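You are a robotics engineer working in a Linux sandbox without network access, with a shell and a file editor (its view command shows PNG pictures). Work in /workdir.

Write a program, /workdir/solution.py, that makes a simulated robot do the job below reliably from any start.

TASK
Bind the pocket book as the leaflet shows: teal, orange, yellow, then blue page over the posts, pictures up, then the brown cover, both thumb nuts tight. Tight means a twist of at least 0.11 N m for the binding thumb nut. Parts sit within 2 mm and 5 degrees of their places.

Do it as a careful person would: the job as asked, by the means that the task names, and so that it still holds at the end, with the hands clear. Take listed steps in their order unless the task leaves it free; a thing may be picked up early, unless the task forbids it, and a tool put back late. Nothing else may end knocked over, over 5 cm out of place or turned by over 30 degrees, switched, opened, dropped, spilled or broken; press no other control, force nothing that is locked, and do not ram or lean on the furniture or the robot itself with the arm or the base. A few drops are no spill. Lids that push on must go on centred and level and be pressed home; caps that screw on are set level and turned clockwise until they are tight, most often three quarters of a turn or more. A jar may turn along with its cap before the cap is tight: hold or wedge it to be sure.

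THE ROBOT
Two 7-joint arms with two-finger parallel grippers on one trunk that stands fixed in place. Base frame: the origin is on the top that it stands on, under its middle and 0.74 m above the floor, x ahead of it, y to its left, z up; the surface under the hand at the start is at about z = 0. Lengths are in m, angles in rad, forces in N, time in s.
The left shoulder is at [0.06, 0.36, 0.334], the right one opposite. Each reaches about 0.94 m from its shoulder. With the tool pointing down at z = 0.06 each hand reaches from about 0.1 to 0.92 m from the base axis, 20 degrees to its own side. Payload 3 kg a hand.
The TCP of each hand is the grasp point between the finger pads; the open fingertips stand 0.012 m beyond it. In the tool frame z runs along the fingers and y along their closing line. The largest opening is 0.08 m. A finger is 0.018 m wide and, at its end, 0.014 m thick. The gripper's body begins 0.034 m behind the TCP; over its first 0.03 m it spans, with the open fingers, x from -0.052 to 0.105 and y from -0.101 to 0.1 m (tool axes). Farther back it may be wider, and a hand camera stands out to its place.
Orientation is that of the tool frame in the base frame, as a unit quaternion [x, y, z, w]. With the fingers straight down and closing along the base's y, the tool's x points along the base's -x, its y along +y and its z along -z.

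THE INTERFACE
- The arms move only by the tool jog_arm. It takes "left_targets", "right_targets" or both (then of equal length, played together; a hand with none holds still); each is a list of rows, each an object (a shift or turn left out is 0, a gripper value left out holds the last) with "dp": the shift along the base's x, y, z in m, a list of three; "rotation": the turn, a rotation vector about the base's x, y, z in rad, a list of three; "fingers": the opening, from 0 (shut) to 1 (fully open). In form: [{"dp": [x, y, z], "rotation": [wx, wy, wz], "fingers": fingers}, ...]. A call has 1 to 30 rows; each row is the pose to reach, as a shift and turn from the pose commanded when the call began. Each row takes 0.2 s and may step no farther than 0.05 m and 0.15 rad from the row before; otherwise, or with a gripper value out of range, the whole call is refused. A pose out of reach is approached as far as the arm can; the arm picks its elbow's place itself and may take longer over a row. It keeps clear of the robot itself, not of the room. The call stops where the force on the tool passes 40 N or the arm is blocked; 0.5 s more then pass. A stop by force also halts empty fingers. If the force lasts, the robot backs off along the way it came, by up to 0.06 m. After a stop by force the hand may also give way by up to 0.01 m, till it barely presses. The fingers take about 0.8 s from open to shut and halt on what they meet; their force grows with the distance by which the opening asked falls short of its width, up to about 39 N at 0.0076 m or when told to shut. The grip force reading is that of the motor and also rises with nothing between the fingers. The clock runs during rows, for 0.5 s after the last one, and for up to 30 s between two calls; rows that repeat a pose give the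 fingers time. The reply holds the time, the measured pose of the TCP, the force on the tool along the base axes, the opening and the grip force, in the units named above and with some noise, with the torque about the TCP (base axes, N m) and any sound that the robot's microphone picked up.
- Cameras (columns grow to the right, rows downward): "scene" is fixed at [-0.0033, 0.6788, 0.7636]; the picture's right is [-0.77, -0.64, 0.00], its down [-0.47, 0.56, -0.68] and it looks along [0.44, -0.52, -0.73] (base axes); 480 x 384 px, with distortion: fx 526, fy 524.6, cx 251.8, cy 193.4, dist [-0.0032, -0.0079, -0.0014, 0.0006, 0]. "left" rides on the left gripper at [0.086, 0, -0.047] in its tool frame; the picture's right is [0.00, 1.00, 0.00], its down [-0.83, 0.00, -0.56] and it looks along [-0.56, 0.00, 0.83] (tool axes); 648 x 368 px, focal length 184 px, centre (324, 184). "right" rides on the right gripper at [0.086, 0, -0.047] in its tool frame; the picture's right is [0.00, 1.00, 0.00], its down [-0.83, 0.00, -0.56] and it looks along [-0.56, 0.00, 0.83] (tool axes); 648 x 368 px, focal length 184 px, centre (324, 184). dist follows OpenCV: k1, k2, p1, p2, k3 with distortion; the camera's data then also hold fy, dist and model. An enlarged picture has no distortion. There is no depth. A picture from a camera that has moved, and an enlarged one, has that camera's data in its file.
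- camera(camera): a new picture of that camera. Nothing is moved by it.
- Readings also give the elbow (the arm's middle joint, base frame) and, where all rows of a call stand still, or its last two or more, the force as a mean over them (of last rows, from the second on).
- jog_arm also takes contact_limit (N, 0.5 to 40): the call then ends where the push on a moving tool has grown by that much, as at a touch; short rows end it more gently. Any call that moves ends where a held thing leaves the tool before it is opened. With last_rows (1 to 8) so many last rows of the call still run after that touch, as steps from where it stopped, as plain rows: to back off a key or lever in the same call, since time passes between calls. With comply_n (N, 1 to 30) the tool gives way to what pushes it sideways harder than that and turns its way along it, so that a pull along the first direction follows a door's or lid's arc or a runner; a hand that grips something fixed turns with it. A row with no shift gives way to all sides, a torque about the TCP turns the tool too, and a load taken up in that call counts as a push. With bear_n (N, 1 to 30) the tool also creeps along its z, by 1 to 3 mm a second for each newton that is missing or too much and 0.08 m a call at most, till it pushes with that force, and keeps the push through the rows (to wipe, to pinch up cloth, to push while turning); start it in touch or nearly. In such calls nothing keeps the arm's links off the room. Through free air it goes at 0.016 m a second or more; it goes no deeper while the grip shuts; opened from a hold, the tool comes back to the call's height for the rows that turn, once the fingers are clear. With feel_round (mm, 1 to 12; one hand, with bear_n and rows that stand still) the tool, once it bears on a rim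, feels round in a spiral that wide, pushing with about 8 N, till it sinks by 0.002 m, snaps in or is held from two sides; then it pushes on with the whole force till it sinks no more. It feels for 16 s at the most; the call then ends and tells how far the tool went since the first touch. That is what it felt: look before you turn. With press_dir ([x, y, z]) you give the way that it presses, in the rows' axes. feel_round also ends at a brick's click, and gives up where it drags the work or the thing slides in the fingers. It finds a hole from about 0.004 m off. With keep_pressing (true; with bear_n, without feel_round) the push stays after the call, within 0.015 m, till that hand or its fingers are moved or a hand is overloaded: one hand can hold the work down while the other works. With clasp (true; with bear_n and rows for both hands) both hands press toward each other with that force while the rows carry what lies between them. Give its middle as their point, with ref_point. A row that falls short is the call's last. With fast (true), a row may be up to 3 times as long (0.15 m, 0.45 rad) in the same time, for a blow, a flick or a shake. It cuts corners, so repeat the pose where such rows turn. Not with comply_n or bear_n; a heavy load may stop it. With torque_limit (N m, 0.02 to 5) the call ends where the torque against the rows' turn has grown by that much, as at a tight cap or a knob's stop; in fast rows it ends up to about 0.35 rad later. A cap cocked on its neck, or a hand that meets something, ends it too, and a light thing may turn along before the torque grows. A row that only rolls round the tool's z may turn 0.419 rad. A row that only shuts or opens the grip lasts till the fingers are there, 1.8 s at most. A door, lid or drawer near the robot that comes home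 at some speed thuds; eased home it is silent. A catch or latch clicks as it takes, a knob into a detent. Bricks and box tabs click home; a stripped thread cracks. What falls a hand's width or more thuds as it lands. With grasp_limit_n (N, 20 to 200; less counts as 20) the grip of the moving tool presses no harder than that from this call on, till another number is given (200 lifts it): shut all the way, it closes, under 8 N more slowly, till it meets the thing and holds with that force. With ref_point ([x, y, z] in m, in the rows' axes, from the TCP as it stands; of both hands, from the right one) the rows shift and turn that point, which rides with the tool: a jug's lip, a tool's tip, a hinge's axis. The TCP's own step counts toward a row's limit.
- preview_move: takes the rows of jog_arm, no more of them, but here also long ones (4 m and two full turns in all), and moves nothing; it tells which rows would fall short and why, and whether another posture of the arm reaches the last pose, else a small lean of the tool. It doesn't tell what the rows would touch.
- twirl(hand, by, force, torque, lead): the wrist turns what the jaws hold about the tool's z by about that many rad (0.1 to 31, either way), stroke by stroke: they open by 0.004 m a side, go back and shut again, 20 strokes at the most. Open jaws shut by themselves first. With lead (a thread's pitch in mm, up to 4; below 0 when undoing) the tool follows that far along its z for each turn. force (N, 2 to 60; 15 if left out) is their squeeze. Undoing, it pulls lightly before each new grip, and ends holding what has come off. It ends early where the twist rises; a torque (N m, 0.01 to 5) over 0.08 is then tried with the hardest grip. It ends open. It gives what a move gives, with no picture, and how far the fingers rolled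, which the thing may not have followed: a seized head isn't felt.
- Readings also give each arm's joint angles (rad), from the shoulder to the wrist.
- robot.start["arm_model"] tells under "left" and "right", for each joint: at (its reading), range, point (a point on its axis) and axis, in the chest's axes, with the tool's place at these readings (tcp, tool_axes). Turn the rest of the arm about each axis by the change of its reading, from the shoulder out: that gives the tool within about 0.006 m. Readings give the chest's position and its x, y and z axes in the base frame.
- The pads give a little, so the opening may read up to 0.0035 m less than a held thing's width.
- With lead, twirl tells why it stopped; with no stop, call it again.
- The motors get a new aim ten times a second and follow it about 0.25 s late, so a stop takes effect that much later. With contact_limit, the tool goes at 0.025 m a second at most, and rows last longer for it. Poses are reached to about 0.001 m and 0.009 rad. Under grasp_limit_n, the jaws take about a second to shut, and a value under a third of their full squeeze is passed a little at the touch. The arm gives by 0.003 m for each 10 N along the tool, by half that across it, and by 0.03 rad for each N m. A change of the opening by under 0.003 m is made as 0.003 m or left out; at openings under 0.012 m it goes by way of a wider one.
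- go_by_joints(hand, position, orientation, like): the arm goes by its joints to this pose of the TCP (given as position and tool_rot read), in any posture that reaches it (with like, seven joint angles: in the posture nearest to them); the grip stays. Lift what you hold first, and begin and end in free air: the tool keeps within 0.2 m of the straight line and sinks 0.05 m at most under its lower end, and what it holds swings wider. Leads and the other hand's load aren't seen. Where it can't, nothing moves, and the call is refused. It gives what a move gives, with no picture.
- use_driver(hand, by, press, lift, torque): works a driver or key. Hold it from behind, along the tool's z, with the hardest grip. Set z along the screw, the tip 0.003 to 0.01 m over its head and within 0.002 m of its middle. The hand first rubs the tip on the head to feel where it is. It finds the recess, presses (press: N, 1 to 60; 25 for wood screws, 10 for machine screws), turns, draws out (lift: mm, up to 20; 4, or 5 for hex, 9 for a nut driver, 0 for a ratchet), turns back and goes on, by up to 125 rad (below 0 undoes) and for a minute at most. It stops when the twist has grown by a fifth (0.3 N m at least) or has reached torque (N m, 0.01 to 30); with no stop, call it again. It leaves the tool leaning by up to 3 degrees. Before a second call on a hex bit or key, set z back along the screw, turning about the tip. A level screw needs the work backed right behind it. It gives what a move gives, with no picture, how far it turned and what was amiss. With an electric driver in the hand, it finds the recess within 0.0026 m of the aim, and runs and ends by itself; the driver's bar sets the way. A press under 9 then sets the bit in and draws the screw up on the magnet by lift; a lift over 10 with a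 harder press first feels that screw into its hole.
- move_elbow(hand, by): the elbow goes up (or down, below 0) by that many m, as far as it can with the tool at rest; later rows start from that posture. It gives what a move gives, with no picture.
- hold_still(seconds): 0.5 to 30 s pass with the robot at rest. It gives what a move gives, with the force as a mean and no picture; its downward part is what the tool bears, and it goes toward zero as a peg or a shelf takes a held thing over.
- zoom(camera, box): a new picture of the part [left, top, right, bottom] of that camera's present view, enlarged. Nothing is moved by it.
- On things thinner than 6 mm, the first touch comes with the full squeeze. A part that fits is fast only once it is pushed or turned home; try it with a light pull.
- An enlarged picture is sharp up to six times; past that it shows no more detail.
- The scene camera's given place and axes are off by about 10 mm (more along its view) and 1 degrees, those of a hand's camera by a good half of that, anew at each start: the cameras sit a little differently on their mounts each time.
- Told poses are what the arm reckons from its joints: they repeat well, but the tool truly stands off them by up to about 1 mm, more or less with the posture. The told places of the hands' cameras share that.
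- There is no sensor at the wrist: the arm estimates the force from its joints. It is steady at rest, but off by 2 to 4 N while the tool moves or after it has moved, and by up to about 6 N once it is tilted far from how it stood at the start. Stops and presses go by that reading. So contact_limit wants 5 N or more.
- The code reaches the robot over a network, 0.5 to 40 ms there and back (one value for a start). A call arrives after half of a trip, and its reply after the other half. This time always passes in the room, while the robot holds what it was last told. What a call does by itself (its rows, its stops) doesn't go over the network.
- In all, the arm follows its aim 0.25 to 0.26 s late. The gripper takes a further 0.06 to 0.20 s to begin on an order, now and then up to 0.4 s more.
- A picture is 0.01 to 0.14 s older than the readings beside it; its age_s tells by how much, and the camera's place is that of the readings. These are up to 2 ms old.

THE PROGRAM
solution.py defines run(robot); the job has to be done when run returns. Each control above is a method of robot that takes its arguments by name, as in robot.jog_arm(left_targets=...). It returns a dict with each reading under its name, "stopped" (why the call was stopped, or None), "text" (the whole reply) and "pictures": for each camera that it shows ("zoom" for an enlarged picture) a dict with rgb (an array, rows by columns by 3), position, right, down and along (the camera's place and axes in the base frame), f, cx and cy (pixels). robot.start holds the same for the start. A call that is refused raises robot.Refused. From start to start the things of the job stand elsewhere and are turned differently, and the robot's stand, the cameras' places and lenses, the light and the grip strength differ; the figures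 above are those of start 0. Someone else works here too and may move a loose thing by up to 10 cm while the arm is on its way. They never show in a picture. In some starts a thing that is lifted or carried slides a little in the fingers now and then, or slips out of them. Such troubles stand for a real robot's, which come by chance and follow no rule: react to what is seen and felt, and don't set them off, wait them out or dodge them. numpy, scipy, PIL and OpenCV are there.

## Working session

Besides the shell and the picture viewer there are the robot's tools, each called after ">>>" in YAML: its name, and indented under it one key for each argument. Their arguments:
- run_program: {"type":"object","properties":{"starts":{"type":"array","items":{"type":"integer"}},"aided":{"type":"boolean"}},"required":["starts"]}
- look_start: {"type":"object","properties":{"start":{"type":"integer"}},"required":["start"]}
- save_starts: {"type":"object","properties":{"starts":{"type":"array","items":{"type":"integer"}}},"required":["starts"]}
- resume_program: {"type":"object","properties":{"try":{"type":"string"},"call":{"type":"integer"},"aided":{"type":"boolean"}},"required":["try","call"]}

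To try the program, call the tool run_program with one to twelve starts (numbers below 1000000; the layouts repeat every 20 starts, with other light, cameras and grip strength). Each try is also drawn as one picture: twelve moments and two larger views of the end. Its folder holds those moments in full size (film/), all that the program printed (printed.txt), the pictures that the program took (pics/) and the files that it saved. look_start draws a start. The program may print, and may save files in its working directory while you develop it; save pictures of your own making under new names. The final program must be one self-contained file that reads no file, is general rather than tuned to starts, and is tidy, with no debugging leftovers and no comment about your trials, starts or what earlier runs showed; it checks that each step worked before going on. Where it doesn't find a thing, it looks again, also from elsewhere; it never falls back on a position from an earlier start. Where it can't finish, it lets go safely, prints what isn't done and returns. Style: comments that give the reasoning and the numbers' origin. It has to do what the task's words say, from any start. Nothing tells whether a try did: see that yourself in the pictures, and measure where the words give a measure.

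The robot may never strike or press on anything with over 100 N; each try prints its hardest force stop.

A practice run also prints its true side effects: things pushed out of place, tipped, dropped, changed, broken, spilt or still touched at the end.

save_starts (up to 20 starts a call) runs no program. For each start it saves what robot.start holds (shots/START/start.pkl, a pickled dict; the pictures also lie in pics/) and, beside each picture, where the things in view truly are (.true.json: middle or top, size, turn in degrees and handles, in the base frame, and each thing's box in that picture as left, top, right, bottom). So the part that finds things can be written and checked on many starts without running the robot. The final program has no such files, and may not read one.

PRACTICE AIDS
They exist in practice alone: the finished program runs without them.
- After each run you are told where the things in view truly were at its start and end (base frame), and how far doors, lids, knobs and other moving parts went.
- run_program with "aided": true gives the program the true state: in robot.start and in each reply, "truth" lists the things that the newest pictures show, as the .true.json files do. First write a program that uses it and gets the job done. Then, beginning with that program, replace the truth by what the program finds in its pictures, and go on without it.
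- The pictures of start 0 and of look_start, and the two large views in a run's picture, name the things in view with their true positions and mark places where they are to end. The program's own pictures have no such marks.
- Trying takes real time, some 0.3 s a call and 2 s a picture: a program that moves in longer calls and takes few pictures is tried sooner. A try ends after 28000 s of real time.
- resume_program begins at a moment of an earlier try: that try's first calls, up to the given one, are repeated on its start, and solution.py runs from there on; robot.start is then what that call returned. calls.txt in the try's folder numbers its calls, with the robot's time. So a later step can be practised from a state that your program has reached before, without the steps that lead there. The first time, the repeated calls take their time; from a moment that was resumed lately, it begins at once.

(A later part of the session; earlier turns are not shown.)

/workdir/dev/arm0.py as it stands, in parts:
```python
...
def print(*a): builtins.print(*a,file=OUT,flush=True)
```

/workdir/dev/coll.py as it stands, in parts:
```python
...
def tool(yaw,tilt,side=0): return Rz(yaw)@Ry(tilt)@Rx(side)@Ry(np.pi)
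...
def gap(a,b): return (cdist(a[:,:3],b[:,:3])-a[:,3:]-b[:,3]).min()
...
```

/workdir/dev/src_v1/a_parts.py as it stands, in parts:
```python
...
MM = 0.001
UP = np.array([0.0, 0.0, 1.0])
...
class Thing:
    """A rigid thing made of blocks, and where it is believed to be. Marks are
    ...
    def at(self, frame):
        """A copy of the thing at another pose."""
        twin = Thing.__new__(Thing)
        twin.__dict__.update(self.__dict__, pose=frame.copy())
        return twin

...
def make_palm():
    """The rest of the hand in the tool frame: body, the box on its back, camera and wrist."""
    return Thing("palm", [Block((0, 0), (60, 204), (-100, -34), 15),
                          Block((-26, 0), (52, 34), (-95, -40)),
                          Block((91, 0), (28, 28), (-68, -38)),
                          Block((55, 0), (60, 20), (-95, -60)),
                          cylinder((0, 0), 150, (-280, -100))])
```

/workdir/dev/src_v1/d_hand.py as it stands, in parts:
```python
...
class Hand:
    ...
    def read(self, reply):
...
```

```bash
cd /workdir; cat dev/x5.py dev/x7.py; cat dev/t11.py; cat dev/vt.py
```

```text
def _work(self):
    L,R=self.left,self.right; rb=R.robot
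    post=np.array([0.2675,0.1438,0.0])
    def truth(r,name): return [t for t in r['truth'] if name in t['name']]
    last={}
    _read=R.read
    def read(r): last.update(r); _read(r)
    R.read=read
    def state():
        r=rb.zoom(camera='right',box=[270,150,378,211])
        n=min(truth(r,'nut'),key=lambda t:np.hypot(*(np.array(t['centre'])-post)[:2])); b=truth(r,'back')[0]
        rel=(n['yaw']-b['yaw']+160)%360-160
        return rel,n['yaw'],b['yaw']
    def G(a,t,z=0.0575):
        T=tool(post+[0,0,z],a,t); T[:2,3]-=0.007*T[:2,2]; return T
    R.aim=raised(R.pose,-0.002)
    R.move(R.pose,opening=0.034,pressing=True); R.set_fingers(0.034); R.aim=R.pose.copy()
    R.go(raised(R.aim,0.02)); R.go(tool(R.aim[:3,3],0.3)); R.go(raised(G(0.3,0),0.02)); R.go(G(0.3,0))
    H=tool([0.359,0.1240,0.036],-0.03,0.85)
    L.go(pose((0.0,0.2,0.15))@H,pose((0.02,0.1,0.1))@H,pose((0.02,0,0.06))@H,opening=0.08)
    L.feel(H); L.set_fingers(0,200); L.move(raised(L.aim,0.001),pressing=True)
    side=level((0,0,0),R.bearing(post))[:3,0]; S=np.pi/6
    def drive(sign,t,press,sq,until,z=0.0575):
        out=[]
        for k in range(9):
            rel,ny,by=state()
            a=np.radians((ny+15+5)%30-5)
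            if sign>0: a-=S
            R.go(G(a,t,z)); R.set_fingers(0,sq); z0=R.pose[2,3]; w0=R.opening
            push=pose(-press*MM*(UP+side/6))
            if not R.move(push@G(a,t,z),*[push@G(a+sign*S*j/4,t,z) for j in (1,2,3,4)],pressing=True): raise _Stop()
            rel1,ny,by=state()
            out.append('%d>%d(N%.0f s%.1f w%.1f/%.1f b%d)'%(rel,rel1,(R.pose[2,3]-R.aim[2,3])*STIFFNESS,(z0-R.pose[2,3])*1000,w0*1000,R.opening*1000,by+90))
            R.move(G(a+sign*S,t,R.pose[2,3]),opening=0.032,pressing=True); R.set_fingers(0.032)
            if abs(rel1-rel)<22 or (rel1-until)*sign>=0: break
        dev_note('cw' if sign<0 else '   ccw','tilt',t,'press',press,'sq',sq,'z',z,' '.join(out if sign<0 else out[-2:]))
    for t,press,sq,z in [(0,0,20,.0575),(0,5.5,200,.0575),(-.15,5.5,200,.0575),(0,5.5,200,.055),(0,8,200,.0575),(0,0,200,.0575)]:
        drive(-1,t,press,sq,-70,z)
        drive(1,-.15,0,200,100)
    raise _Stop()
Binder.work=_work
def _work(self):
    L,R=self.left,self.right; rb=R.robot
    post=np.array([0.2675,0.1438,0.0])
    def truth(r,name): return [t for t in r['truth'] if name in t['name']]
    def state():
        r=rb.zoom(camera='right',box=[270,150,378,211])
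        n=min(truth(r,'nut'),key=lambda t:np.hypot(*(np.array(t['centre'])-post)[:2])); b=truth(r,'back')[0]
        rel=(n['yaw']-b['yaw']+160)%360-160
        return rel,n['yaw'],b['yaw'],np.array(n['centre'])
    def G(a,t=0,z=0.0575):
        T=tool(post+[0,0,z],a,t); T[:2,3]-=0.007*T[:2,2]; return T
    R.aim=raised(R.pose,-0.002)
    R.move(R.pose,opening=0.034,pressing=True); R.set_fingers(0.034); R.aim=R.pose.copy()
    R.go(raised(R.aim,0.02)); R.go(tool(R.aim[:3,3],0.3)); R.go(raised(G(0.3),0.02)); R.go(G(0.3))
    H=tool([0.359,0.1270,0.036],-0.03,0.85)
    L.go(pose((0.0,0.2,0.15))@H,pose((0.02,0.1,0.1))@H,pose((0.02,0,0.06))@H,opening=0.08)
    L.feel(H); L.set_fingers(0,200); wl=L.opening; L.set_fingers(0.07); L.set_fingers(wl+0.005)
    dev_note('left width',wl,L.opening)
    side=level((0,0,0),R.bearing(post))[:3,0]; S=np.pi/6
    def drive(tag,sign,press,sq,until,off=(0,0,0)):
        out=[]
        for k in range(9):
            rel,ny,by,c=state(); post[:2]=c[:2]+off[:2]
            a=np.radians((ny+15+5)%30-5)
            if sign>0: a-=S
            R.go(G(a)); R.set_fingers(0,sq); z0=R.pose[2,3]; w0=R.opening
            push=pose(-press*MM*(UP+side/6))
            if not R.move(push@G(a),*[push@G(a+sign*S*j/4) for j in (1,2,3,4)],pressing=True): raise _Stop()
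            rel1,ny,by,c=state()
            out.append('%d>%d(N%.0f s%.1f w%.1f/%.1f b%d F%s)'%(rel,rel1,(R.pose[2,3]-R.aim[2,3])*STIFFNESS,(z0-R.pose[2,3])*1000,w0*1000,R.opening*1000,by+90,np.round(R.force[:2]).astype(int)))
            R.move(G(a+sign*S,0,R.pose[2,3]),opening=0.032,pressing=True); R.set_fingers(0.032)
            if abs(rel1-rel)<20 or (rel1-until)*sign>=0: break
        dev_note(tag,'press',press,'sq',sq,' '.join(out if sign<0 else out[-2:]))
    drive('stop-only',-1,0,20,0); drive('stop-only',-1,5.5,200,-20); drive('stop-only',-1,0,200,-20)
    L.set_fingers(0,200)
    drive('   ccw',1,0,200,85)
    drive('gripped',-1,0,20,0)
    raise _Stop()
Binder.work=_work
exec(open('dev/vt.py').read())
import json
for f in ('d_hand','e_bench'): exec(open('src/%s.py'%f).read())
st=pickle.load(open('shots/0/start.pkl','rb'))
rb=types.SimpleNamespace(start=st); L,R=Hand(rb,'left'),Hand(rb,'right')
for k in range(20):
    T=[t for f in sorted(glob.glob('shots/%d/pics/*.true.json'%k)) for t in (lambda j: j if isinstance(j,list) else j.get('things',j))(json.load(open(f)))]
    lf=[t for t in T if 'leaflet' in t['name']]; b=[t for t in T if 'project board' in t['name'] or 'back' in t['name']]
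    if not lf or not b: print(k,'?'); continue
    lf,b=lf[0],b[0]; C=np.array([*b['centre'][:2],0.019])
    leaf=make_leaflet(420).at(level((*lf['centre'][:2],0),np.radians(lf['yaw']+90))@pose((-0.0965,0,0),(0,-np.pi/3,0)))
    out=[]
    for phi,sh in [(.3,-.01),(.5,-.01),(.5,0),(.7,0)]:
        B=level(C+(sh,0,0),phi); H=B@tool((.055,-.004,.0165),0,.9)
        ok=[L.reaches(H),L.reaches(level(C,phi)@pose((.02,.2,.15))@inverse(level(C,phi))@H)]+[R.reaches(B@tool((-.038,.016,.0385),a)) for a in (-.53,.53)]+[R.reaches(B@tool((0,0,.015),a)) for a in (0,np.pi)]
        out.append('%3.0f %s'%(L.palm.at(H).distance(leaf)*1000,''.join('.' if o else 'X' for o in ok)))
    print(k,np.round(C[:2],3),b['yaw'],'leaflet',np.round((np.array(lf['centre'])-C)[:2]*1000),lf['yaw'],'|',' | '.join(out))
import sys,pickle,time,types,glob
import numpy as np, cv2
np.set_printoptions(precision=2,suppress=True,linewidth=200)
for f in sorted(glob.glob('/workdir/src/[a-c]_*.py')): exec(compile(open(f).read(),f,'exec'))
PALM=Thing('p',make_palm().blocks[:1])
def H(): return types.SimpleNamespace(correction=np.eye(4))
def mkview(t,hand,w=0.08): return View(t[2],hand,[make_fingers(w).at(t[3]),PALM.at(t[3])])
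def p6(T): return np.r_[T[:3,3]*1000,np.degrees(turn_of(T))]
def tr(truth,name): return [t for t in truth if name in t['name']]
def tpose(t):
    dy=0.004 if 'tabbed' in t['name'] else 0
    T=level((t['centre'][0],t['centre'][1],t['foot_top_z'][0]),np.radians(t['yaw']+90))
    return T@pose((0,dy,0))
def draw(view,things,others=(),s=1,rot=True):
    im=cv2.resize(view.rgb.astype(np.uint8),None,fx=s,fy=s,interpolation=cv2.INTER_CUBIC)
    for t in things:
        P,px,d,n=view.outline(t,[o for o in [*things,*others] if o is not t])
        if not len(P): continue
        off,w=view.find_edges(px,n,np.maximum(0.5*MM*view.f/d,0.8))
        for q,ww in zip(px,w): cv2.circle(im,tuple(np.round(((q+0.5)*s-0.5)*16).astype(int)),12,(0,255,0) if ww>0.4 else (255,0,255),-1,cv2.LINE_AA,4)
    return cv2.rotate(im,cv2.ROTATE_180) if rot else im
def sheet(ims,cols,fn='/tmp/s.png',s=1):
    ims=list(ims)
    while len(ims)%cols: ims.append(ims[0]*0)
    S=np.vstack([np.hstack(ims[k:k+cols]) for k in range(0,len(ims),cols)])
    if s!=1: S=cv2.resize(S,None,fx=s,fy=s,interpolation=cv2.INTER_AREA)
    cv2.imwrite(fn,S[...,::-1])
def ortho(view,T,x0,x1,y0,y1,z,res):
    xs=np.arange(x1,x0,-res); ys=np.arange(y1,y0,-res)
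    X,Y=np.meshgrid(xs,ys,indexing='ij'); P=carry(T,np.stack([X,Y,0*X+z],-1)*MM)
    return view.colours(view.project(P)[0]).astype(np.uint8)
def resid(thing,views,sel,others=()):
    out=[]
    for v in views:
        P,px,d,n=v.outline(thing,others)
        if not len(P): continue
        off,w=v.find_edges(px,n,np.maximum(0.6*MM*v.f/d,1)); loc=carry(inverse(thing.pose),P)*1000
        for name,f,outward in sel:
            m=f(loc)&(w>0.3)
            if m.any():
                o=outward(loc[m]); g=((v.project(P[m]+MM*(o@thing.pose[:3,:3].T))[0]-px[m])*n[m]).sum(1)
                k=np.abs(g)>0.4*MM*v.f/d[m]
                out+=[(name,a) for a in off[m][k]/g[k]]
    return {nm:(round(float(np.median([a for n_,a in out if n_==nm])),2),sum(n_==nm for n_,a in out)) for nm,_,_ in sel if any(n_==nm for n_,a in out)}
def wood_of(views): return np.median(np.concatenate([tones(v.rgb)[::4,::4,1:].reshape(-1,2) for v in views]),0)
def load_run(d):
    """views of a run: list of (record, View)"""
    from PIL import Image
    out=[]
    R=pickle.load(open(d+'/views.pkl','rb'))
    F=sorted(glob.glob(d+'/pics/*_zoom.png'),key=lambda f:int(f.split('/')[-1].split('_')[0]))[-len(R):]
    for r,fn in zip(R,F):
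        rgb=np.array(Image.open(fn).convert('RGB'))
        h=types.SimpleNamespace(correction=r['correction'],wood=r['wood'])
        T=r['told']
        v=View(dict(rgb=rgb,f=r['f'],cx=r['centre'][0]+.5,cy=r['centre'][1]+.5,right=T[:3,0],down=T[:3,1],along=T[:3,2],position=T[:3,3]),h,[make_fingers(r['opening']).at(r['tool']),PALM.at(r['tool'])])
        out.append((r,v))
    return out
def rec_things(r):
    o=[]
    for n,p in r['things']:
        t={'board':make_board,'nut':make_nut,'book':lambda:make_book(r['bound'])}.get(n,lambda:make_sheet(n))()
        o.append(t.at(p))
    return o
```

```bash
cd /workdir; ls runs | tail -25 | tr '\n' ' '; echo; ls runs/025_start17; tail -32 runs/025_start17/dbg.txt | cut -c1-260; tail -5 runs/025_start17/calls.txt | cut -c1-300; grep -h END runs/025_start*/dbg.txt runs/024_start*/dbg.txt
```

```text
015_start9 016_start9 017_start9 018_start9 019_start9 020_start9 021_start9 022_start9 023_start9 024_start3 024_start9 025_start0 025_start1 025_start17 025_start9 026_start17 027_start9 028_start9 029_start9 030_start9 031_start9 032_start9 033_start9 034_start9 035_start9 
calls.txt
dbg.txt
film
film.png
pics
printed.txt
solution.py
views.pkl
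367 455.6 book 0.93 moved [-1.25  0.35  0.37  0.04  0.05 -0.87] book@[267.7 167.4  18.8  -0.1  -0.2  -9.3] err[-1.3  0.5 -0.5] yaw -1.3 tilt 0/0
367 455.6 ratchet 17 gap -1.11 push 6.8 spun 0.135 rel 328 nz 46 book -8
371 459.4 book 0.83 moved [-0.27 -0.67 -0.13 -0.29  0.16 -0.48] book@[270.6 171.7  18.7  -0.4  -0.   -2.1] err[-1.4 -0.3 -0.6] yaw -2.1 tilt 0/0
371 459.4 track 0.74 moved [-0.29  0.28 -0.34 -0.43  0.14 -0.  ] nut@[231.7 188.4  37.3  -1.   -1.  115. ] err[-3.4  0.3 -1.7] tilt 1/0
375 463.1 book 0.92 moved [-0.45  0.43  0.13  0.44 -0.09  0.32] book@[263.1 160.8  18.8   0.1  -0.1 -20.1] err[-1.9  0.8 -0.5] yaw -1.1 tilt 0/0
375 463.1 ratchet 18 gap -1.38 push 7.9 spun 0.314 rel 329 nz 46 book -19
379 467.1 book 0.78 moved [-0.09 -1.34 -0.67 -0.63  0.07 -0.42] book@[270.8 171.   18.1  -0.6  -0.   -2. ] err[-2.2 -0.9 -1.2] yaw -2.0 tilt 1/0
379 467.1 track 0.77 moved [ 0.23 -0.06  0.65  0.03  0.03  0.  ] nut@[231.8 188.   37.3  -1.1  -0.7 115.1] err[-3.4 -0.  -1.7] tilt 1/0
382 469.8 book 0.93 moved [-0.55  0.    0.45  0.54 -0.13 -1.09] book@[266.1 163.7  18.6  -0.   -0.2 -14.6] err[-2.  -0.3 -0.7] yaw -1.6 tilt 0/0
382 469.8 ratchet 19 gap -0.8 push 8.0 spun 0.219 rel 328 nz 46 book -13
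383 471.7 SETBACK the nut doesn't get tight
388 477.0    move right at [250.4  192.4   91.1  171.64 -27.37  31.08] miss [14.25 -8.53  5.2 ] F [0.7 0.5 0.3] None
388 477.0 SETBACK the right hand fell short of its goal
390 478.4    move right at [250.5  192.5   91.1  171.64 -27.37  31.08] miss [ 14.35  -8.43 -34.8 ] F [0.7 0.7 0.2] None
391 479.4    move right at [250.3  193.    53.   171.56 -27.36  30.89] miss [ 14.15  -7.93 -32.9 ] F [0.4 2.3 3. ] None
391 479.4 SETBACK the right hand fell short of its goal
393 481.2    move right at [250.8  191.7   91.3  171.64 -27.37  31.08] miss [ 14.65  -9.23 -34.6 ] F [ 1.2  1.  -0.7] None
394 482.3    move right at [250.2  191.3   52.7  171.04 -27.3   31.18] miss [ 14.05  -9.63 -33.2 ] F [-0.1  0.8  0.7] stopped in row 2 (right hand): the force on the tool passed its limit at 40 N (the readings are from after the
394 482.3 SETBACK the right hand was stopped: stopped in row 2 (right hand): the force on the tool passed its limit at 40 N (the readings are from after the stop); the commanded pose is now the measured one
400 488.4 book 0.88 moved [ 0.71  0.84  0.13  0.07  0.21 -0.87] book@[271.6 173.1  18.7   0.1   0.   -2.5] err[-1.4  1.1 -0.6] yaw -1.5 tilt 0/0
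400 488.4 posts [ 0.24  0.2   0.03 -0.06 -0.04  0.06] [271.88 173.33  18.74   0.     0.    -2.41]
403 494.0    move right at [ 242.    224.9    93.7   114.25 -113.92   23.9 ] miss [ -0.04 -10.51   5.13] F [0.1 0.  0.7] None
403 494.0 SETBACK the right hand fell short of its goal
405 496.1    move right at [ 241.9   225.6   133.7   114.33 -114.     23.92] miss [-0.14 -9.81  5.13] F [-0.8  0.6  0.5] None
406 497.3    move right at [ 279.    207.1    91.3   114.25 -113.92   23.9 ] miss [ -0.03 -10.44   5.26] F [-1.1  0.2  0.2] None
406 497.3 SETBACK the right hand fell short of its goal
408 499.4    move right at [ 279.1   206.8   131.2   114.23 -113.9    24.07] miss [  0.07 -10.74   5.16] F [-0.9  0.5 -0.5] None
409 500.5    move right at [ 278.6   207.6    91.    114.23 -113.9    24.07] miss [-0.43 -9.94  4.96] F [-0.1  0.6  1.4] None
409 500.5 SETBACK the right hand fell short of its goal
411 502.5    move right at [ 278.5   207.1   130.9   114.23 -113.9    24.07] miss [ -0.53 -10.44   4.86] F [ 0.2  0.8 -1.7] None
412 505.5    move right at [ 373.5   -82.6   315.4    59.97 -165.81    2.12] miss [ -76.5  217.4 -134.6] F [-1.5  0.1  0.3] stopped in row 11 (right hand): the arm was blocked (forearm on something outside); the commanded pose is now 
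413 506.4 END elbows {'left': [array([0.05, 0.23, 0.57]), array([0.25, 0.4 , 0.66])], 'right': [array([-0.02, -0.51,  0.45]), array([ 0.29, -0.1 ,  0.66])]} cpu 107
409 500.5 s jog_arm
410 501.2 s jog_arm
411 502.5 s jog_arm
412 505.5 s jog_arm
413 506.4 s jog_arm
541 716.5 END elbows {'left': [array([0.05, 0.21, 0.54]), array([0.27, 0.37, 0.66])], 'right': [array([-0.03, -0.4 ,  0.41]), array([ 0.33, -0.16,  0.66])]} cpu 164
264 335.1 END elbows {'left': [array([0.04, 0.25, 0.55]), array([0.27, 0.4 , 0.66])], 'right': [array([-0.02, -0.39,  0.43]), array([ 0.28, -0.08,  0.65])]} cpu 63
413 506.4 END elbows {'left': [array([0.05, 0.23, 0.57]), array([0.25, 0.4 , 0.66])], 'right': [array([-0.02, -0.51,  0.45]), array([ 0.29, -0.1 ,  0.66])]} cpu 107
412 561.6 END elbows {'left': [array([-0.01,  0.21,  0.54]), array([0.27, 0.37, 0.66])], 'right': [array([-0.02, -0.45,  0.53]), array([ 0.29, -0.15,  0.65])]} cpu 123
124 166.3 END elbows {'left': [array([-0.05,  0.16,  0.54]), array([0.27, 0.49, 0.66])], 'right': [array([-0.02, -0.38,  0.64]), array([ 0.17, -0.31,  0.65])]} cpu 37
 96 117.8 END elbows {'left': [array([-0.01,  0.21,  0.54]), array([0.27, 0.37, 0.66])], 'right': [array([-0.02, -0.39,  0.64]), array([ 0.15, -0.31,  0.65])]} cpu 25
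```

```bash
cd /workdir; python3 - <<'E'
import pickle,numpy as np
np.set_printoptions(precision=3,suppress=True,linewidth=200)
st=pickle.load(open('shots/0/start.pkl','rb'))
print([k for k in st])
for k,v in st['arm_model']['right'].items(): print(k,np.array(v))
E
sed -n '/STAGE nuts/,$p' runs/025_start9/dbg.txt | cut -c1-200 | head -70
```

```text
['stopped', 'text', 'clock', 'left_position', 'left_tool_rot', 'left_contact_force', 'left_torque', 'left_gripper_width', 'left_grasp_force', 'left_joint angles', 'left_elbow', 'right_position', 'right_tool_rot', 'right_contact_force', 'right_torque', 'right_gripper_width', 'right_grasp_force', 'right_joint angles', 'right_elbow', 'chest position', 'chest axes', 'pictures', 'arm_model']
at [ 0.24  -0.027  0.078  2.066  0.003  1.103  0.317]
range [[-2.862  2.862]
 [-1.728  1.728]
 [-2.862  2.862]
 [ 0.105  3.037]
 [-2.862  2.862]
 [-0.576  3.124]
 [-3.648  2.077]]
point [[ 0.06  -0.36   0.   ]
 [ 0.06  -0.36   0.   ]
 [ 0.052 -0.362  0.316]
 [ 0.13  -0.336  0.318]
 [ 0.491 -0.218  0.218]
 [ 0.491 -0.218  0.218]
 [ 0.575 -0.19   0.111]]
axis [[ 0.     0.     1.   ]
 [-0.237  0.971  0.   ]
 [-0.026 -0.006  1.   ]
 [-0.313  0.95  -0.002]
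 [ 0.848  0.278 -0.452]
 [-0.311  0.95   0.   ]
 [-0.     0.    -1.   ]]
slides [False False False False False False False]
tcp [ 0.575 -0.19   0.011]
tool_axes [[-1. -0.  0.]
 [-0.  1.  0.]
 [-0.  0. -1.]]
 96 119.7 STAGE nuts leaflet@[528.2  61.3   0.    1.  -60.    1.8] cpu 27
108 129.1 calibrated right [ 8.4  -3.15 -6.08  0.24  0.22  0.02] [0.69 0.73 0.61 0.61] book@[318.7 125.4  19.1   0.1   0.2  -0.1] err[-1.2  0.3 -0.2] yaw -0.1 tilt 0/0 board@[318.6 124.9   0.9   0.1  
108 129.1 posts [-0.15 -0.31  0.09 -0.12 -0.16  0.09] [318.6  125.05  19.2    0.     0.    -0.03]
113 147.2 nuts [(1.83, [0.378, -0.168, 0.009]), (1.56, [0.202, 0.048, 0.0]), (0.48, [0.589, 0.024, 0.0]), (0.45, [0.546, 0.242, 0.0])]
117 153.8 found 0.77 nut@[ 378.1 -170.2    8.2   -0.7    0.1    0. ] err[-0.9 -0.1 -0.8] tilt 1/0
119 155.6 track 0.75 moved [ 1.9  -0.26 -1.28 -0.55 -0.21 -0.  ] nut@[ 380.  -170.4    7.    -0.6   -0.2   -0. ] err[ 1.  -0.4 -2. ] tilt 1/0
119 155.6 grip [ -0.   0.  18.   0. 180.   0.] 0.038 at [ 379.93 -170.27   24.96    0.    179.79   -0.87]
122 159.1 track 0.81 moved [0.31 0.07 0.8  0.4  0.07 0.  ] nut@[ 380.3 -170.4    7.8   -0.2   -0.1    0. ] err[ 1.3 -0.3 -1.2] tilt 0/0
126 168.2 track 0.75 moved [ 1.04 -1.16  0.54 -0.45  1.09  0.  ] nut@[ 279.3  140.8   61.7    1.     0.5 -130.5] err[-2.8 -1.3 -0.3] tilt 1/0
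126 168.2 held nut [  -1.48   -1.16   16.52   -0.19 -178.82   -0.06] 0.016
127 168.2 book 0.8 moved [-0.59 -0.47 -0.51  0.08  0.1  -0.16] book@[318.2 124.9  18.6   0.2   0.3  -0.3] err[-1.8 -0.1 -0.7] yaw -0.3 tilt 0/0
127 168.2 posts [ 0.11 -0.16  0.05 -0.2  -0.26  0.08] [318.26 124.74  18.64   0.     0.    -0.19]
129 171.6    move right at [282.4  141.4   59.3  163.33  75.37   0.  ] miss [0.25 0.17 2.64] F [0.3 0.1 1.3] stopped in row 7 (right hand): the force on the tool changed by as much as was asked; the c
129 171.6 offered 3.36 stopped in row 7 (right hand): the force on the tool changed by as much as was asked; the commanded pose now lies on the row's line, as far along as the tool got
132 173.4 book 0.81 moved [ 1.03  0.51  0.14 -0.15 -0.22 -0.67] book@[319.2 125.4  18.7   0.    0.   -0.9] err[-1.8 -0.6 -0.6] yaw 0.1 tilt 0/0
132 173.4 track 0.76 moved [ 0.99 -0.14  0.53  0.11  0.36  0.  ] nut@[ 280.9  141.3   43.2    2.     0.3 -131. ] err[-2.2 -0.8 -0.8] tilt 2/0
133 175.1 gap 4.51
135 178.4 book 0.65 moved [-1.26 -1.19 -0.92 -0.44  0.21  1.59] book@[317.2 122.8  17.8  -0.4   0.3  -1.6] err[ 1.3 -1.1 -1.5] yaw -0.6 tilt 0/0
135 178.4 run 4.3 spun 0.012 rel 251 nz 50 book -1
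138 185.1 book 0.79 moved [-3.74  1.43  0.63  0.15  0.06 -0.36] book@[313.5 124.3  18.5  -0.2   0.3  -2. ] err[-2.4 -0.6 -0.8] yaw -0.0 tilt 0/0
138 185.1 track 0.73 moved [-0.84  0.28  0.69 -0.48 -0.02 -0.  ] nut@[ 276.4  141.5   43.2    1.2    0.6 -132.1] err[-1.6 -0.6  0.2] tilt 1/0
140 187.7 gap 4.78
142 191.0 book 0.77 moved [-1.17  0.54 -0.08  0.23 -0.3   1.74] book@[312.3 124.9  18.4   0.    0.   -0.3] err[-1.6 -0.1 -0.9] yaw -0.3 tilt 0/0
142 191.0 run 4.3 spun -0.03 rel 2 nz 49 book 0
145 197.8 book 0.8 moved [-0.82  0.32  0.1  -0.05  0.28 -0.31] book@[311.5 125.2  18.5  -0.1   0.3  -0.6] err[-1.4  0.2 -0.8] yaw -0.6 tilt 0/0
145 197.8 track 0.79 moved [-0.2  -0.1  -0.24 -0.18  0.18 -0.  ] nut@[ 274.1  141.6   42.5    1.4    1.1 -130.6] err[-1.  -0.5  0.5] tilt 1/0
146 199.4 gap 4.04
148 202.8 book 0.76 moved [ 0.02 -0.28  0.04  0.19 -0.24  0.35] book@[311.5 124.9  18.5   0.1   0.1  -0.2] err[-1.4 -0.1 -0.8] yaw -0.2 tilt 0/0
148 202.8 run 4.3 spun -0.006 rel 116 nz 49 book 0
151 209.3 book 0.8 moved [-0.82 -0.27  0.04 -0.21  0.25 -0.34] book@[310.7 124.7  18.6  -0.1   0.3  -0.6] err[-2.2 -0.3 -0.7] yaw -0.6 tilt 0/0
151 209.3 track 0.77 moved [-0.07 -0.05  0.05 -0.33  0.26 -0.  ] nut@[ 273.3  141.2   42.1    1.5    1.6 -130.6] err[-1.8 -0.   0.1] tilt 2/0
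152 211.0 gap 3.54
154 214.3 book 0.75 moved [-0.19  0.5  -0.11  0.06 -0.31  0.14] book@[310.5 125.2  18.5  -0.   -0.   -0.4] err[-1.5  0.2 -0.8] yaw -0.4 tilt 0/0
154 214.3 run 4.3 spun -0.002 rel 231 nz 48 book 0
157 220.7 book 0.8 moved [-0.81  0.05  0.57 -0.03  0.32 -0.34] book@[309.7 125.2  19.   -0.1   0.3  -0.8] err[-2.2  0.2 -0.3] yaw -0.8 tilt 0/0
157 220.7 track 0.8 moved [ 0.43  0.08 -0.41  0.03 -0.37  0.  ] nut@[ 272.1  141.5   41.6    1.1    1.4 -130.8] err[-1.9 -0.7  0.6] tilt 1/0
159 223.1 gap 2.58
161 226.4 book 0.73 moved [-0.49  0.05 -1.06 -0.14 -0.37  0.8 ] book@[309.2 125.3  18.   -0.2  -0.1   0. ] err[-0.8 -0.7 -1.3] yaw 0.0 tilt 0/0
161 226.4 run 4.3 spun -0.014 rel 345 nz 48 book 0
164 233.1 book 0.79 moved [-1.62  0.39  0.51  0.06  0.38 -0.5 ] book@[307.6 125.7  18.5  -0.1   0.3  -0.5] err[-2.3 -0.3 -0.8] yaw -0.5 tilt 0/0
164 233.1 track 0.78 moved [-0.57  0.03  0.49 -0.28  0.35 -0.  ] nut@[ 270.3  142.2   41.     1.3    1.9 -130.5] err[-1.7 -0.  -0. ] tilt 2/0
166 235.4 gap 2.52
168 238.7 book 0.72 moved [ 0.16  0.21 -0.48 -0.12 -0.37  0.45] book@[307.8 125.9  18.   -0.3  -0.   -0. ] err[-1.2 -0.1 -1.3] yaw -0.0 tilt 0/0
168 238.7 run 4.3 spun -0.008 rel 98 nz 47 book 0
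171 245.2 book 0.8 moved [-1.01  0.15  0.59  0.09  0.35 -0.55] book@[306.8 126.   18.6  -0.2   0.3  -0.6] err[-2.2 -0.9 -0.7] yaw -0.6 tilt 0/0
171 245.2 track 0.8 moved [ 0.51 -0.02 -0.26  0.53 -0.12  0.  ] nut@[ 269.2  142.2   40.3    1.5    1.2 -130.6] err[-1.9 -0.9  0.3] tilt 2/0
173 247.8 gap 1.69
175 251.2 book 0.72 moved [-1.02 -0.25 -0.41 -0.1  -0.37  0.83] book@[305.7 125.8  18.2  -0.3  -0.1   0.3] err[-1.3 -0.1 -1.1] yaw 0.3 tilt 0/0
175 251.2 run 4.3 spun -0.014 rel 210 nz 47 book 0
178 257.5 book 0.8 moved [-1.18  0.81  0.34  0.08  0.36 -0.52] book@[304.6 126.6  18.5  -0.2   0.3  -0.3] err[-1.4 -0.4 -0.8] yaw -0.3 tilt 0/0
178 257.5 track 0.75 moved [-0.28  0.01  0.21  0.08  0.24 -0.  ] nut@[ 267.   142.8   39.9    1.8    1.2 -130.3] err[-1.1 -0.4 -0.1] tilt 2/0
180 259.9 gap 1.34
182 263.2 book 0.76 moved [ 0.03  0.43  0.09  0.26 -0.2   0.2 ] book@[304.6 127.   18.6   0.1   0.1  -0.1] err[-1.4  0.  -0.7] yaw -0.1 tilt 0/0
182 263.2 run 4.3 spun -0.003 rel 325 nz 46 book 0
185 269.9 book 0.81 moved [-0.8  -0.23  0.09 -0.18  0.18 -0.34] book@[303.8 126.8  18.7  -0.1   0.3  -0.4] err[-2.1 -0.2 -0.6] yaw -0.4 tilt 0/0
185 269.9 track 0.75 moved [ 0.11 -0.08 -0.13 -0.25 -0.18 -0.  ] nut@[ 266.2  143.1   39.4    1.5    1.5 -130.5] err[-1.9 -0.1  0.4] tilt 2/0
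186 271.3 gap 0.67
188 273.7 book 0.78 moved [ 0.21  1.2   0.1  -0.02 -0.34  0.07] book@[304.  128.   18.8  -0.1  -0.1  -0.3] err[-2.   0.  -0.5] yaw -0.3 tilt 0/0
188 273.7 run 2.16 spun -0.001 rel 202 nz 46 book 0
190 276.8 book 0.79 moved [ 0.05 -0.31  0.01  0.1   0.14  0.1 ] book@[304.1 127.7  18.8  -0.    0.1  -0.2] err[-1.9 -0.3 -0.5] yaw -0.2 tilt 0/0
190 276.8 run 0.4 spun -0.002 rel 179 nz 46 book 0
192 278.8 book 0.75 moved [-0.24  0.08  0.07 -0.04  0.02  0.16] book@[303.8 127.8  18.9  -0.1   0.1  -0.1] err[-1.2 -0.2 -0.4] yaw -0.1 tilt 0/0
192 278.8 run 0.4 spun -0.003 rel 156 nz 46 book 0
194 280.8 book 0.83 moved [-0.49 -0.57  0.04  0.04  0.28  0.18] book@[303.3 127.2  18.9  -0.    0.4   0.1] err[-1.6 -0.8 -0.4] yaw 0.1 tilt 0/0
194 280.8 run 0.4 spun -0.003 rel 134 nz 46 book 0
196 282.8 book 0.79 moved [ 0.22 -0.46 -0.03 -0.   -0.26 -1.06] book@[303.5 126.7  18.9  -0.    0.1  -1. ] err[-1.4 -0.2 -0.4] yaw 0.0 tilt 0/0
196 282.8 run 0.4 spun 0.018 rel 118 nz 46 book -1
198 284.8 book 0.79 moved [-0.86  0.21 -0.12  0.2  -0.02  0.35] book@[295.7 116.3  18.8   0.2   0.1 -18.9] err[-1.3  0.2 -0.5] yaw 0.1 tilt 0/0
198 284.8 run 0.4 spun 0.314 rel 115 nz 46 book -19
202 289.5 book 0.83 moved [-0.56  0.2   0.06 -0.08 -0.1  -0.5 ] book@[318.6 124.9  18.8   0.1   0.   -0.4] err[-1.4 -0.1 -0.5] yaw -0.4 tilt 0/0
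```

```bash
cd /workdir; python3 dev/t11.py; python3 - <<'E'
import json,glob,numpy as np
for k in range(20):
    T=[t for f in sorted(glob.glob('shots/%d/pics/*.true.json'%k)) for t in (lambda j: j if isinstance(j,list) else j.get('things',j))(json.load(open(f)))]
    b=[t for t in T if 'back' in t['name']]; d=[t for t in T if 'board' in t['name'] and 'back' not in t['name']]
    if b and d: print(k,np.round((np.array(b[0]['centre'])-d[0]['centre'])*1000,1),b[0]['yaw'],d[0]['yaw'],end=' | ')
E
```

```text
0 [0.32 0.12] -90.0 leaflet [288. -56.] -89.0 | -21 ...... |  -5 ...... | -14 ...... |  11 ......
1 [0.32 0.17] -90.0 leaflet [284. -44.] -86.0 | -30 ...... | -16 ...... | -25 ...... |  -2 ......
2 [0.32 0.13] -89.0 leaflet [282. -43.] -93.0 | -19 ...... |  -1 ...... |  -9 ...... |  18 ......
3 [0.32 0.12] -90.0 leaflet [303. -40.] -87.0 | -11 ...... |   3 ...... |  -6 ...... |  17 ......
4 [0.27 0.07] -90.0 leaflet [294. -13.] -89.0 | -15 ...... |   0 X..... |  -8 ...... |  16 XX....
5 [0.32 0.11] -89.0 leaflet [284. -23.] -91.0 | -21 ...... |  -4 ...... | -13 ...... |  13 X.....
6 [0.27 0.03] -90.0 leaflet [296.  34.] -92.0 | -11 ...... |   7 X..... |  -2 X..... |  24 XX....
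7 [0.32 0.23] -90.0 leaflet [303. 131.] -90.0 |  -6 ...... |  10 ...... |   2 ...... |  26 ......
8 [0.27 0.17] -90.0 leaflet [285.  29.] -94.0 | -19 ...... |   0 ...... |  -9 ...... |  19 ......
9 [0.32 0.12] -90.0 leaflet [298.  -9.] -88.0 | -13 ...... |   2 ...... |  -7 ...... |  17 ......
10 [0.32 0.12] -90.0 leaflet [290. -58.] -90.0 | -18 ...... |  -1 ...... | -10 ...... |  16 ......
11 [0.32 0.12] -90.0 leaflet [291.  -9.] -92.0 | -14 ...... |   4 ...... |  -5 ...... |  21 ......
12 [0.27 0.07] -90.0 leaflet [307. -48.] -91.0 |  -1 ...... |  16 X..... |   8 ...... |  33 XX....
13 [0.32 0.12] -90.0 leaflet [295. -77.] -87.0 | -20 ...... |  -6 ...... | -14 ...... |  18 ......
14 [0.32 0.17] -90.0 leaflet [305. 103.] -90.0 |  -5 ...... |  12 ...... |   3 ...... |  28 ......
15 [0.32 0.07] -90.0 leaflet [285. -56.] -94.0 | -14 ...... |   5 ...... |  -3 ...... |  24 X.....
16 [0.32 0.03] -90.0 leaflet [302.   4.] -91.0 |  -6 ...... |  11 ...... |   3 ...... |  28 X.....
17 [0.27 0.17] -90.0 leaflet [305.  -5.] -91.0 |  -3 ...... |  14 ...... |   5 ...... |  31 ......
18 [0.32 0.17] -90.0 leaflet [294.  -9.] -88.0 | -17 ...... |  -1 ...... | -10 ...... |  13 ......
19 [0.32 0.12] -90.0 leaflet [293.  45.] -88.0 | -16 ...... |  -1 ...... |  -9 ...... |  14 ......
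0 [ 0.  0. 23.] -90.0 -90.0 | 5 [ 0.  0. 23.] -89.0 -89.0 | 6 [ 0.  0. 23.] -90.0 -90.0 | 7 [ 0.  0. 23.] -90.0 -90.0 | 8 [ 0.  0. 23.] -90.0 -90.0 | 9 [ 0.  0. 23.] -90.0 -90.0 | 10 [ 0.  0. 23.] -90.0 -90.0 | 11 [ 0.  0. 23.] -90.0 -90.0 | 12 [ 0.  0. 23.] -90.0 -90.0 | 13 [ 0.  0. 23.] -90.0 -90.0 | 14 [ 0.  0. 23.] -90.0 -90.0 | 15 [ 0.  0. 23.] -90.0 -90.0 | 16 [ 0.  0. 23.] -90.0 -90.0 | 17 [ 0.  0. 23.] -90.0 -90.0 | 18 [ 0.  0. 23.] -90.0 -90.0 | 
```

```bash
cd /workdir; cat > dev/t13.py <<'E'
exec(open('dev/vt.py').read())
def dense(T):
    pts=[]
    for b in T.blocks:
        rim,_=b.rim()
        for h in np.linspace(-b.half[2],b.half[2],12): pts.append(b.middle+rim+h*UP)
    T.hull=np.concatenate(pts); return T
parts=[Thing('p',[b]) for b in make_palm().blocks]; parts=[dense(p) for p in parts]; names=['slab','box','cam','boom','wrist']
for post,(y,H) in enumerate([(16,tool((.055,-.004,.0165),0,.9)),(-16,tool((.057,0,.023),0,.9))]):
    for a in range(-50,51,10):
        R=tool((-.038,y*MM,.0395),np.radians(a))
        d=sorted((min(p.at(R).gap(q.at(H).points).min(),q.at(H).gap(p.at(R).points).min()),names[i],names[j]) for i,p in enumerate(parts) for j,q in enumerate(parts))
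        print(post,a,' '.join('%s/%s %.0f'%(n,m,g*1000) for g,n,m in d[:4]))
E
python3 dev/t13.py; sed -n 1,60p dev/coll.py
```

```text
0 -50 wrist/cam 3 box/cam 11 slab/cam 12 slab/slab 16
0 -40 wrist/cam 3 box/cam 7 slab/cam 18 slab/slab 22
0 -30 wrist/cam 3 box/cam 4 slab/cam 23 wrist/boom 23
0 -20 wrist/cam 3 box/cam 4 wrist/boom 23 slab/cam 26
0 -10 wrist/cam 3 box/cam 6 wrist/boom 23 slab/cam 28
0 0 wrist/cam 3 box/cam 5 wrist/boom 23 slab/cam 27
0 10 wrist/cam 3 box/cam 3 slab/cam 21 wrist/boom 23
0 20 wrist/cam 3 box/cam 9 slab/cam 12 wrist/boom 23
0 30 wrist/cam 3 slab/cam 3 box/cam 17 wrist/boom 23
0 40 slab/cam -7 wrist/cam 3 slab/boom 18 slab/slab 22
0 50 slab/cam -18 wrist/cam 3 slab/boom 3 slab/slab 16
1 -50 slab/cam -13 wrist/cam -1 slab/boom 7 slab/slab 13
1 -40 slab/cam -3 wrist/cam -1 wrist/boom 19 slab/slab 21
1 -30 wrist/cam -1 slab/cam 7 box/cam 15 wrist/boom 19
1 -20 wrist/cam -1 box/cam 7 slab/cam 16 wrist/boom 19
1 -10 wrist/cam -1 box/cam 5 wrist/boom 19 slab/cam 23
1 0 wrist/cam -1 box/cam 7 wrist/boom 19 slab/cam 29
1 10 wrist/cam -1 box/cam 7 wrist/boom 19 slab/cam 29
1 20 wrist/cam -1 box/cam 5 wrist/boom 19 slab/cam 27
1 30 wrist/cam -1 box/cam 6 wrist/boom 19 slab/cam 23
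1 40 wrist/cam -1 box/cam 9 slab/cam 17 wrist/boom 19
1 50 wrist/cam -1 slab/cam 10 box/cam 13 slab/slab 13
import numpy as np, pickle
from scipy.spatial.transform import Rotation as Rot
from scipy.spatial.distance import cdist
def Rz(a): c,s=np.cos(a),np.sin(a); return np.array([[c,-s,0],[s,c,0],[0,0,1.]])
def Ry(a): c,s=np.cos(a),np.sin(a); return np.array([[c,0,s],[0,1,0],[-s,0,c]])
def Rx(a): c,s=np.cos(a),np.sin(a); return np.array([[1,0,0],[0,c,-s],[0,s,c]])
def tool(yaw,tilt,side=0): return Rz(yaw)@Ry(tilt)@Rx(side)@Ry(np.pi)
def rod(a,t):
    K=np.array([[0,-a[2],a[1]],[a[2],0,-a[0]],[-a[1],a[0],0]]); return np.eye(3)+np.sin(t)*K+(1-np.cos(t))*K@K
d=pickle.load(open('/workdir/shots/0/start.pkl','rb'))
class Kin:
    def __init__(s,h):
        m=d['arm_model'][h]; chest=np.array(d['chest position']); s.h=h
        s.at=np.array(m['at']); s.rng=np.array(m['range']); s.pt=np.array(m['point'])+chest; s.ax=np.array(m['axis']); s.ax/=np.linalg.norm(s.ax,axis=1)[:,None]
        s.tcp=np.array(m['tcp'])+chest; s.R0=np.array(m['tool_axes']).T
    def fk(s,q):
        R=np.eye(3); t=np.zeros(3); A=[];P=[]
        for i in range(7):
            a=R@s.ax[i]; p=R@s.pt[i]+t; A.append(a);P.append(p)
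            Ri=rod(a,q[i]-s.at[i]); R=Ri@R; t=Ri@(t-p)+p
        return R@s.tcp+t, R@s.R0, np.array(A), np.array(P)
    def ik(s,p,R,q=None,it=25):
        if q is None:
            q=np.array([0,0.3,0,2.4,0,0.8,0.]); sg=1 if s.h=='right' else -1
            az=np.arctan2(p[1]-s.pt[0,1],p[0]-s.pt[0,0]); q[0]=sg*az
            yaw=np.arctan2(-R[0,1],R[1,1]); q7=sg*(az-yaw); q[6]=(q7+0.785+np.pi)%(2*np.pi)-np.pi-0.785
            rad=np.array([np.cos(az),np.sin(az),0]); q[5]=0.35-R[:,2]@rad
        q=q.copy()
        for k in range(it):
            pp,RR,A,P=s.fk(q); E=R@RR.T
            e=np.r_[p-pp,0.5*np.array([E[2,1]-E[1,2],E[0,2]-E[2,0],E[1,0]-E[0,1]]),-q[2]*0.3]
            if np.abs(e).max()<2e-4: break
            J=np.r_[np.cross(A,pp-P).T,A.T,0.3*np.eye(7)[2:3]]
            dq=J.T@np.linalg.solve(J@J.T+1e-4*np.eye(7),e); q+=dq*min(1,0.5/np.abs(dq).max())
        return q,np.abs(e[:6]).max()
H=[]
for y in np.linspace(-0.084,0.084,9):
    H+=[(0,y,-0.053,0.021),(0.009,y,-0.078,0.022),(-0.009,y,-0.078,0.022)]
H+=[(-0.035,0,-0.062,0.019),(-0.035,0,-0.075,0.019),(0.09,0,-0.052,0.02),(0.065,0,-0.07,0.01),(0.045,0,-0.083,0.01)]
H+=[(0,0,z,0.047) for z in (-0.125,-0.15,-0.18,-0.21)]+[(0,0,-0.235,0.052)]
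H+=[(-0.045,0.045,-0.125,0.027),(-0.045,-0.045,-0.125,0.027),(0,0.07,-0.11,0.02),(0,-0.07,-0.11,0.02)]
H+=[(0,y,z,0.012) for y in(-0.022,0.022) for z in (-0.03,-0.012)]
H=np.array(H)
def spheres(k,q):
    p,R,A,P=k.fk(q)
    S=[np.c_[p+H[:,:3]@R.T,H[:,3]]]
    w=P[5]; j7=p-0.207*R[:,2]; e=P[3]; a6=A[5]; f=A[4]*np.sign(A[4]@(w-e))
    L=[(w,0.056),((w+j7)/2,0.056),(w+0.075*a6,0.056),(w-0.075*a6,0.056),(w-0.09*f+0.075*a6,0.045),(w-0.09*f-0.075*a6,0.045)]
    L+=[(w-t*f,0.065) for t in (0.17,0.24,0.31,0.38)]+[(e,0.1),(P[0],0.11),((P[0]+e)/2,0.08)]+[(P[0]-[0,0,z],0.085) for z in (0.12,0.2,0.28)]
    S.append(np.array([np.r_[c,r] for c,r in L]))
    return np.vstack(S)
def gap(a,b): return (cdist(a[:,:3],b[:,:3])-a[:,3:]-b[:,3]).min()
def room(S,xb):
    M=S[:-3]; n=len(H)
    table=(M[:n-4,2]-M[:n-4,3]).min()-0.012
    mast=(np.hypot(M[:,0],M[:,1])-0.025-M[:,3]).min()
    a=np.array([xb+0.187,0]); b=np.array([xb+0.345,0.265]); X=M[:,[0,2]]; t=np.clip((X-a)@(b-a)/((b-a)@(b-a)),0,1)
    leaf=(np.linalg.norm(X-a-t[:,None]*(b-a),axis=1)-M[:,3]).min()
    own=gap(S[:n+6],S[-5:])
    return table,mast,leaf,own
```

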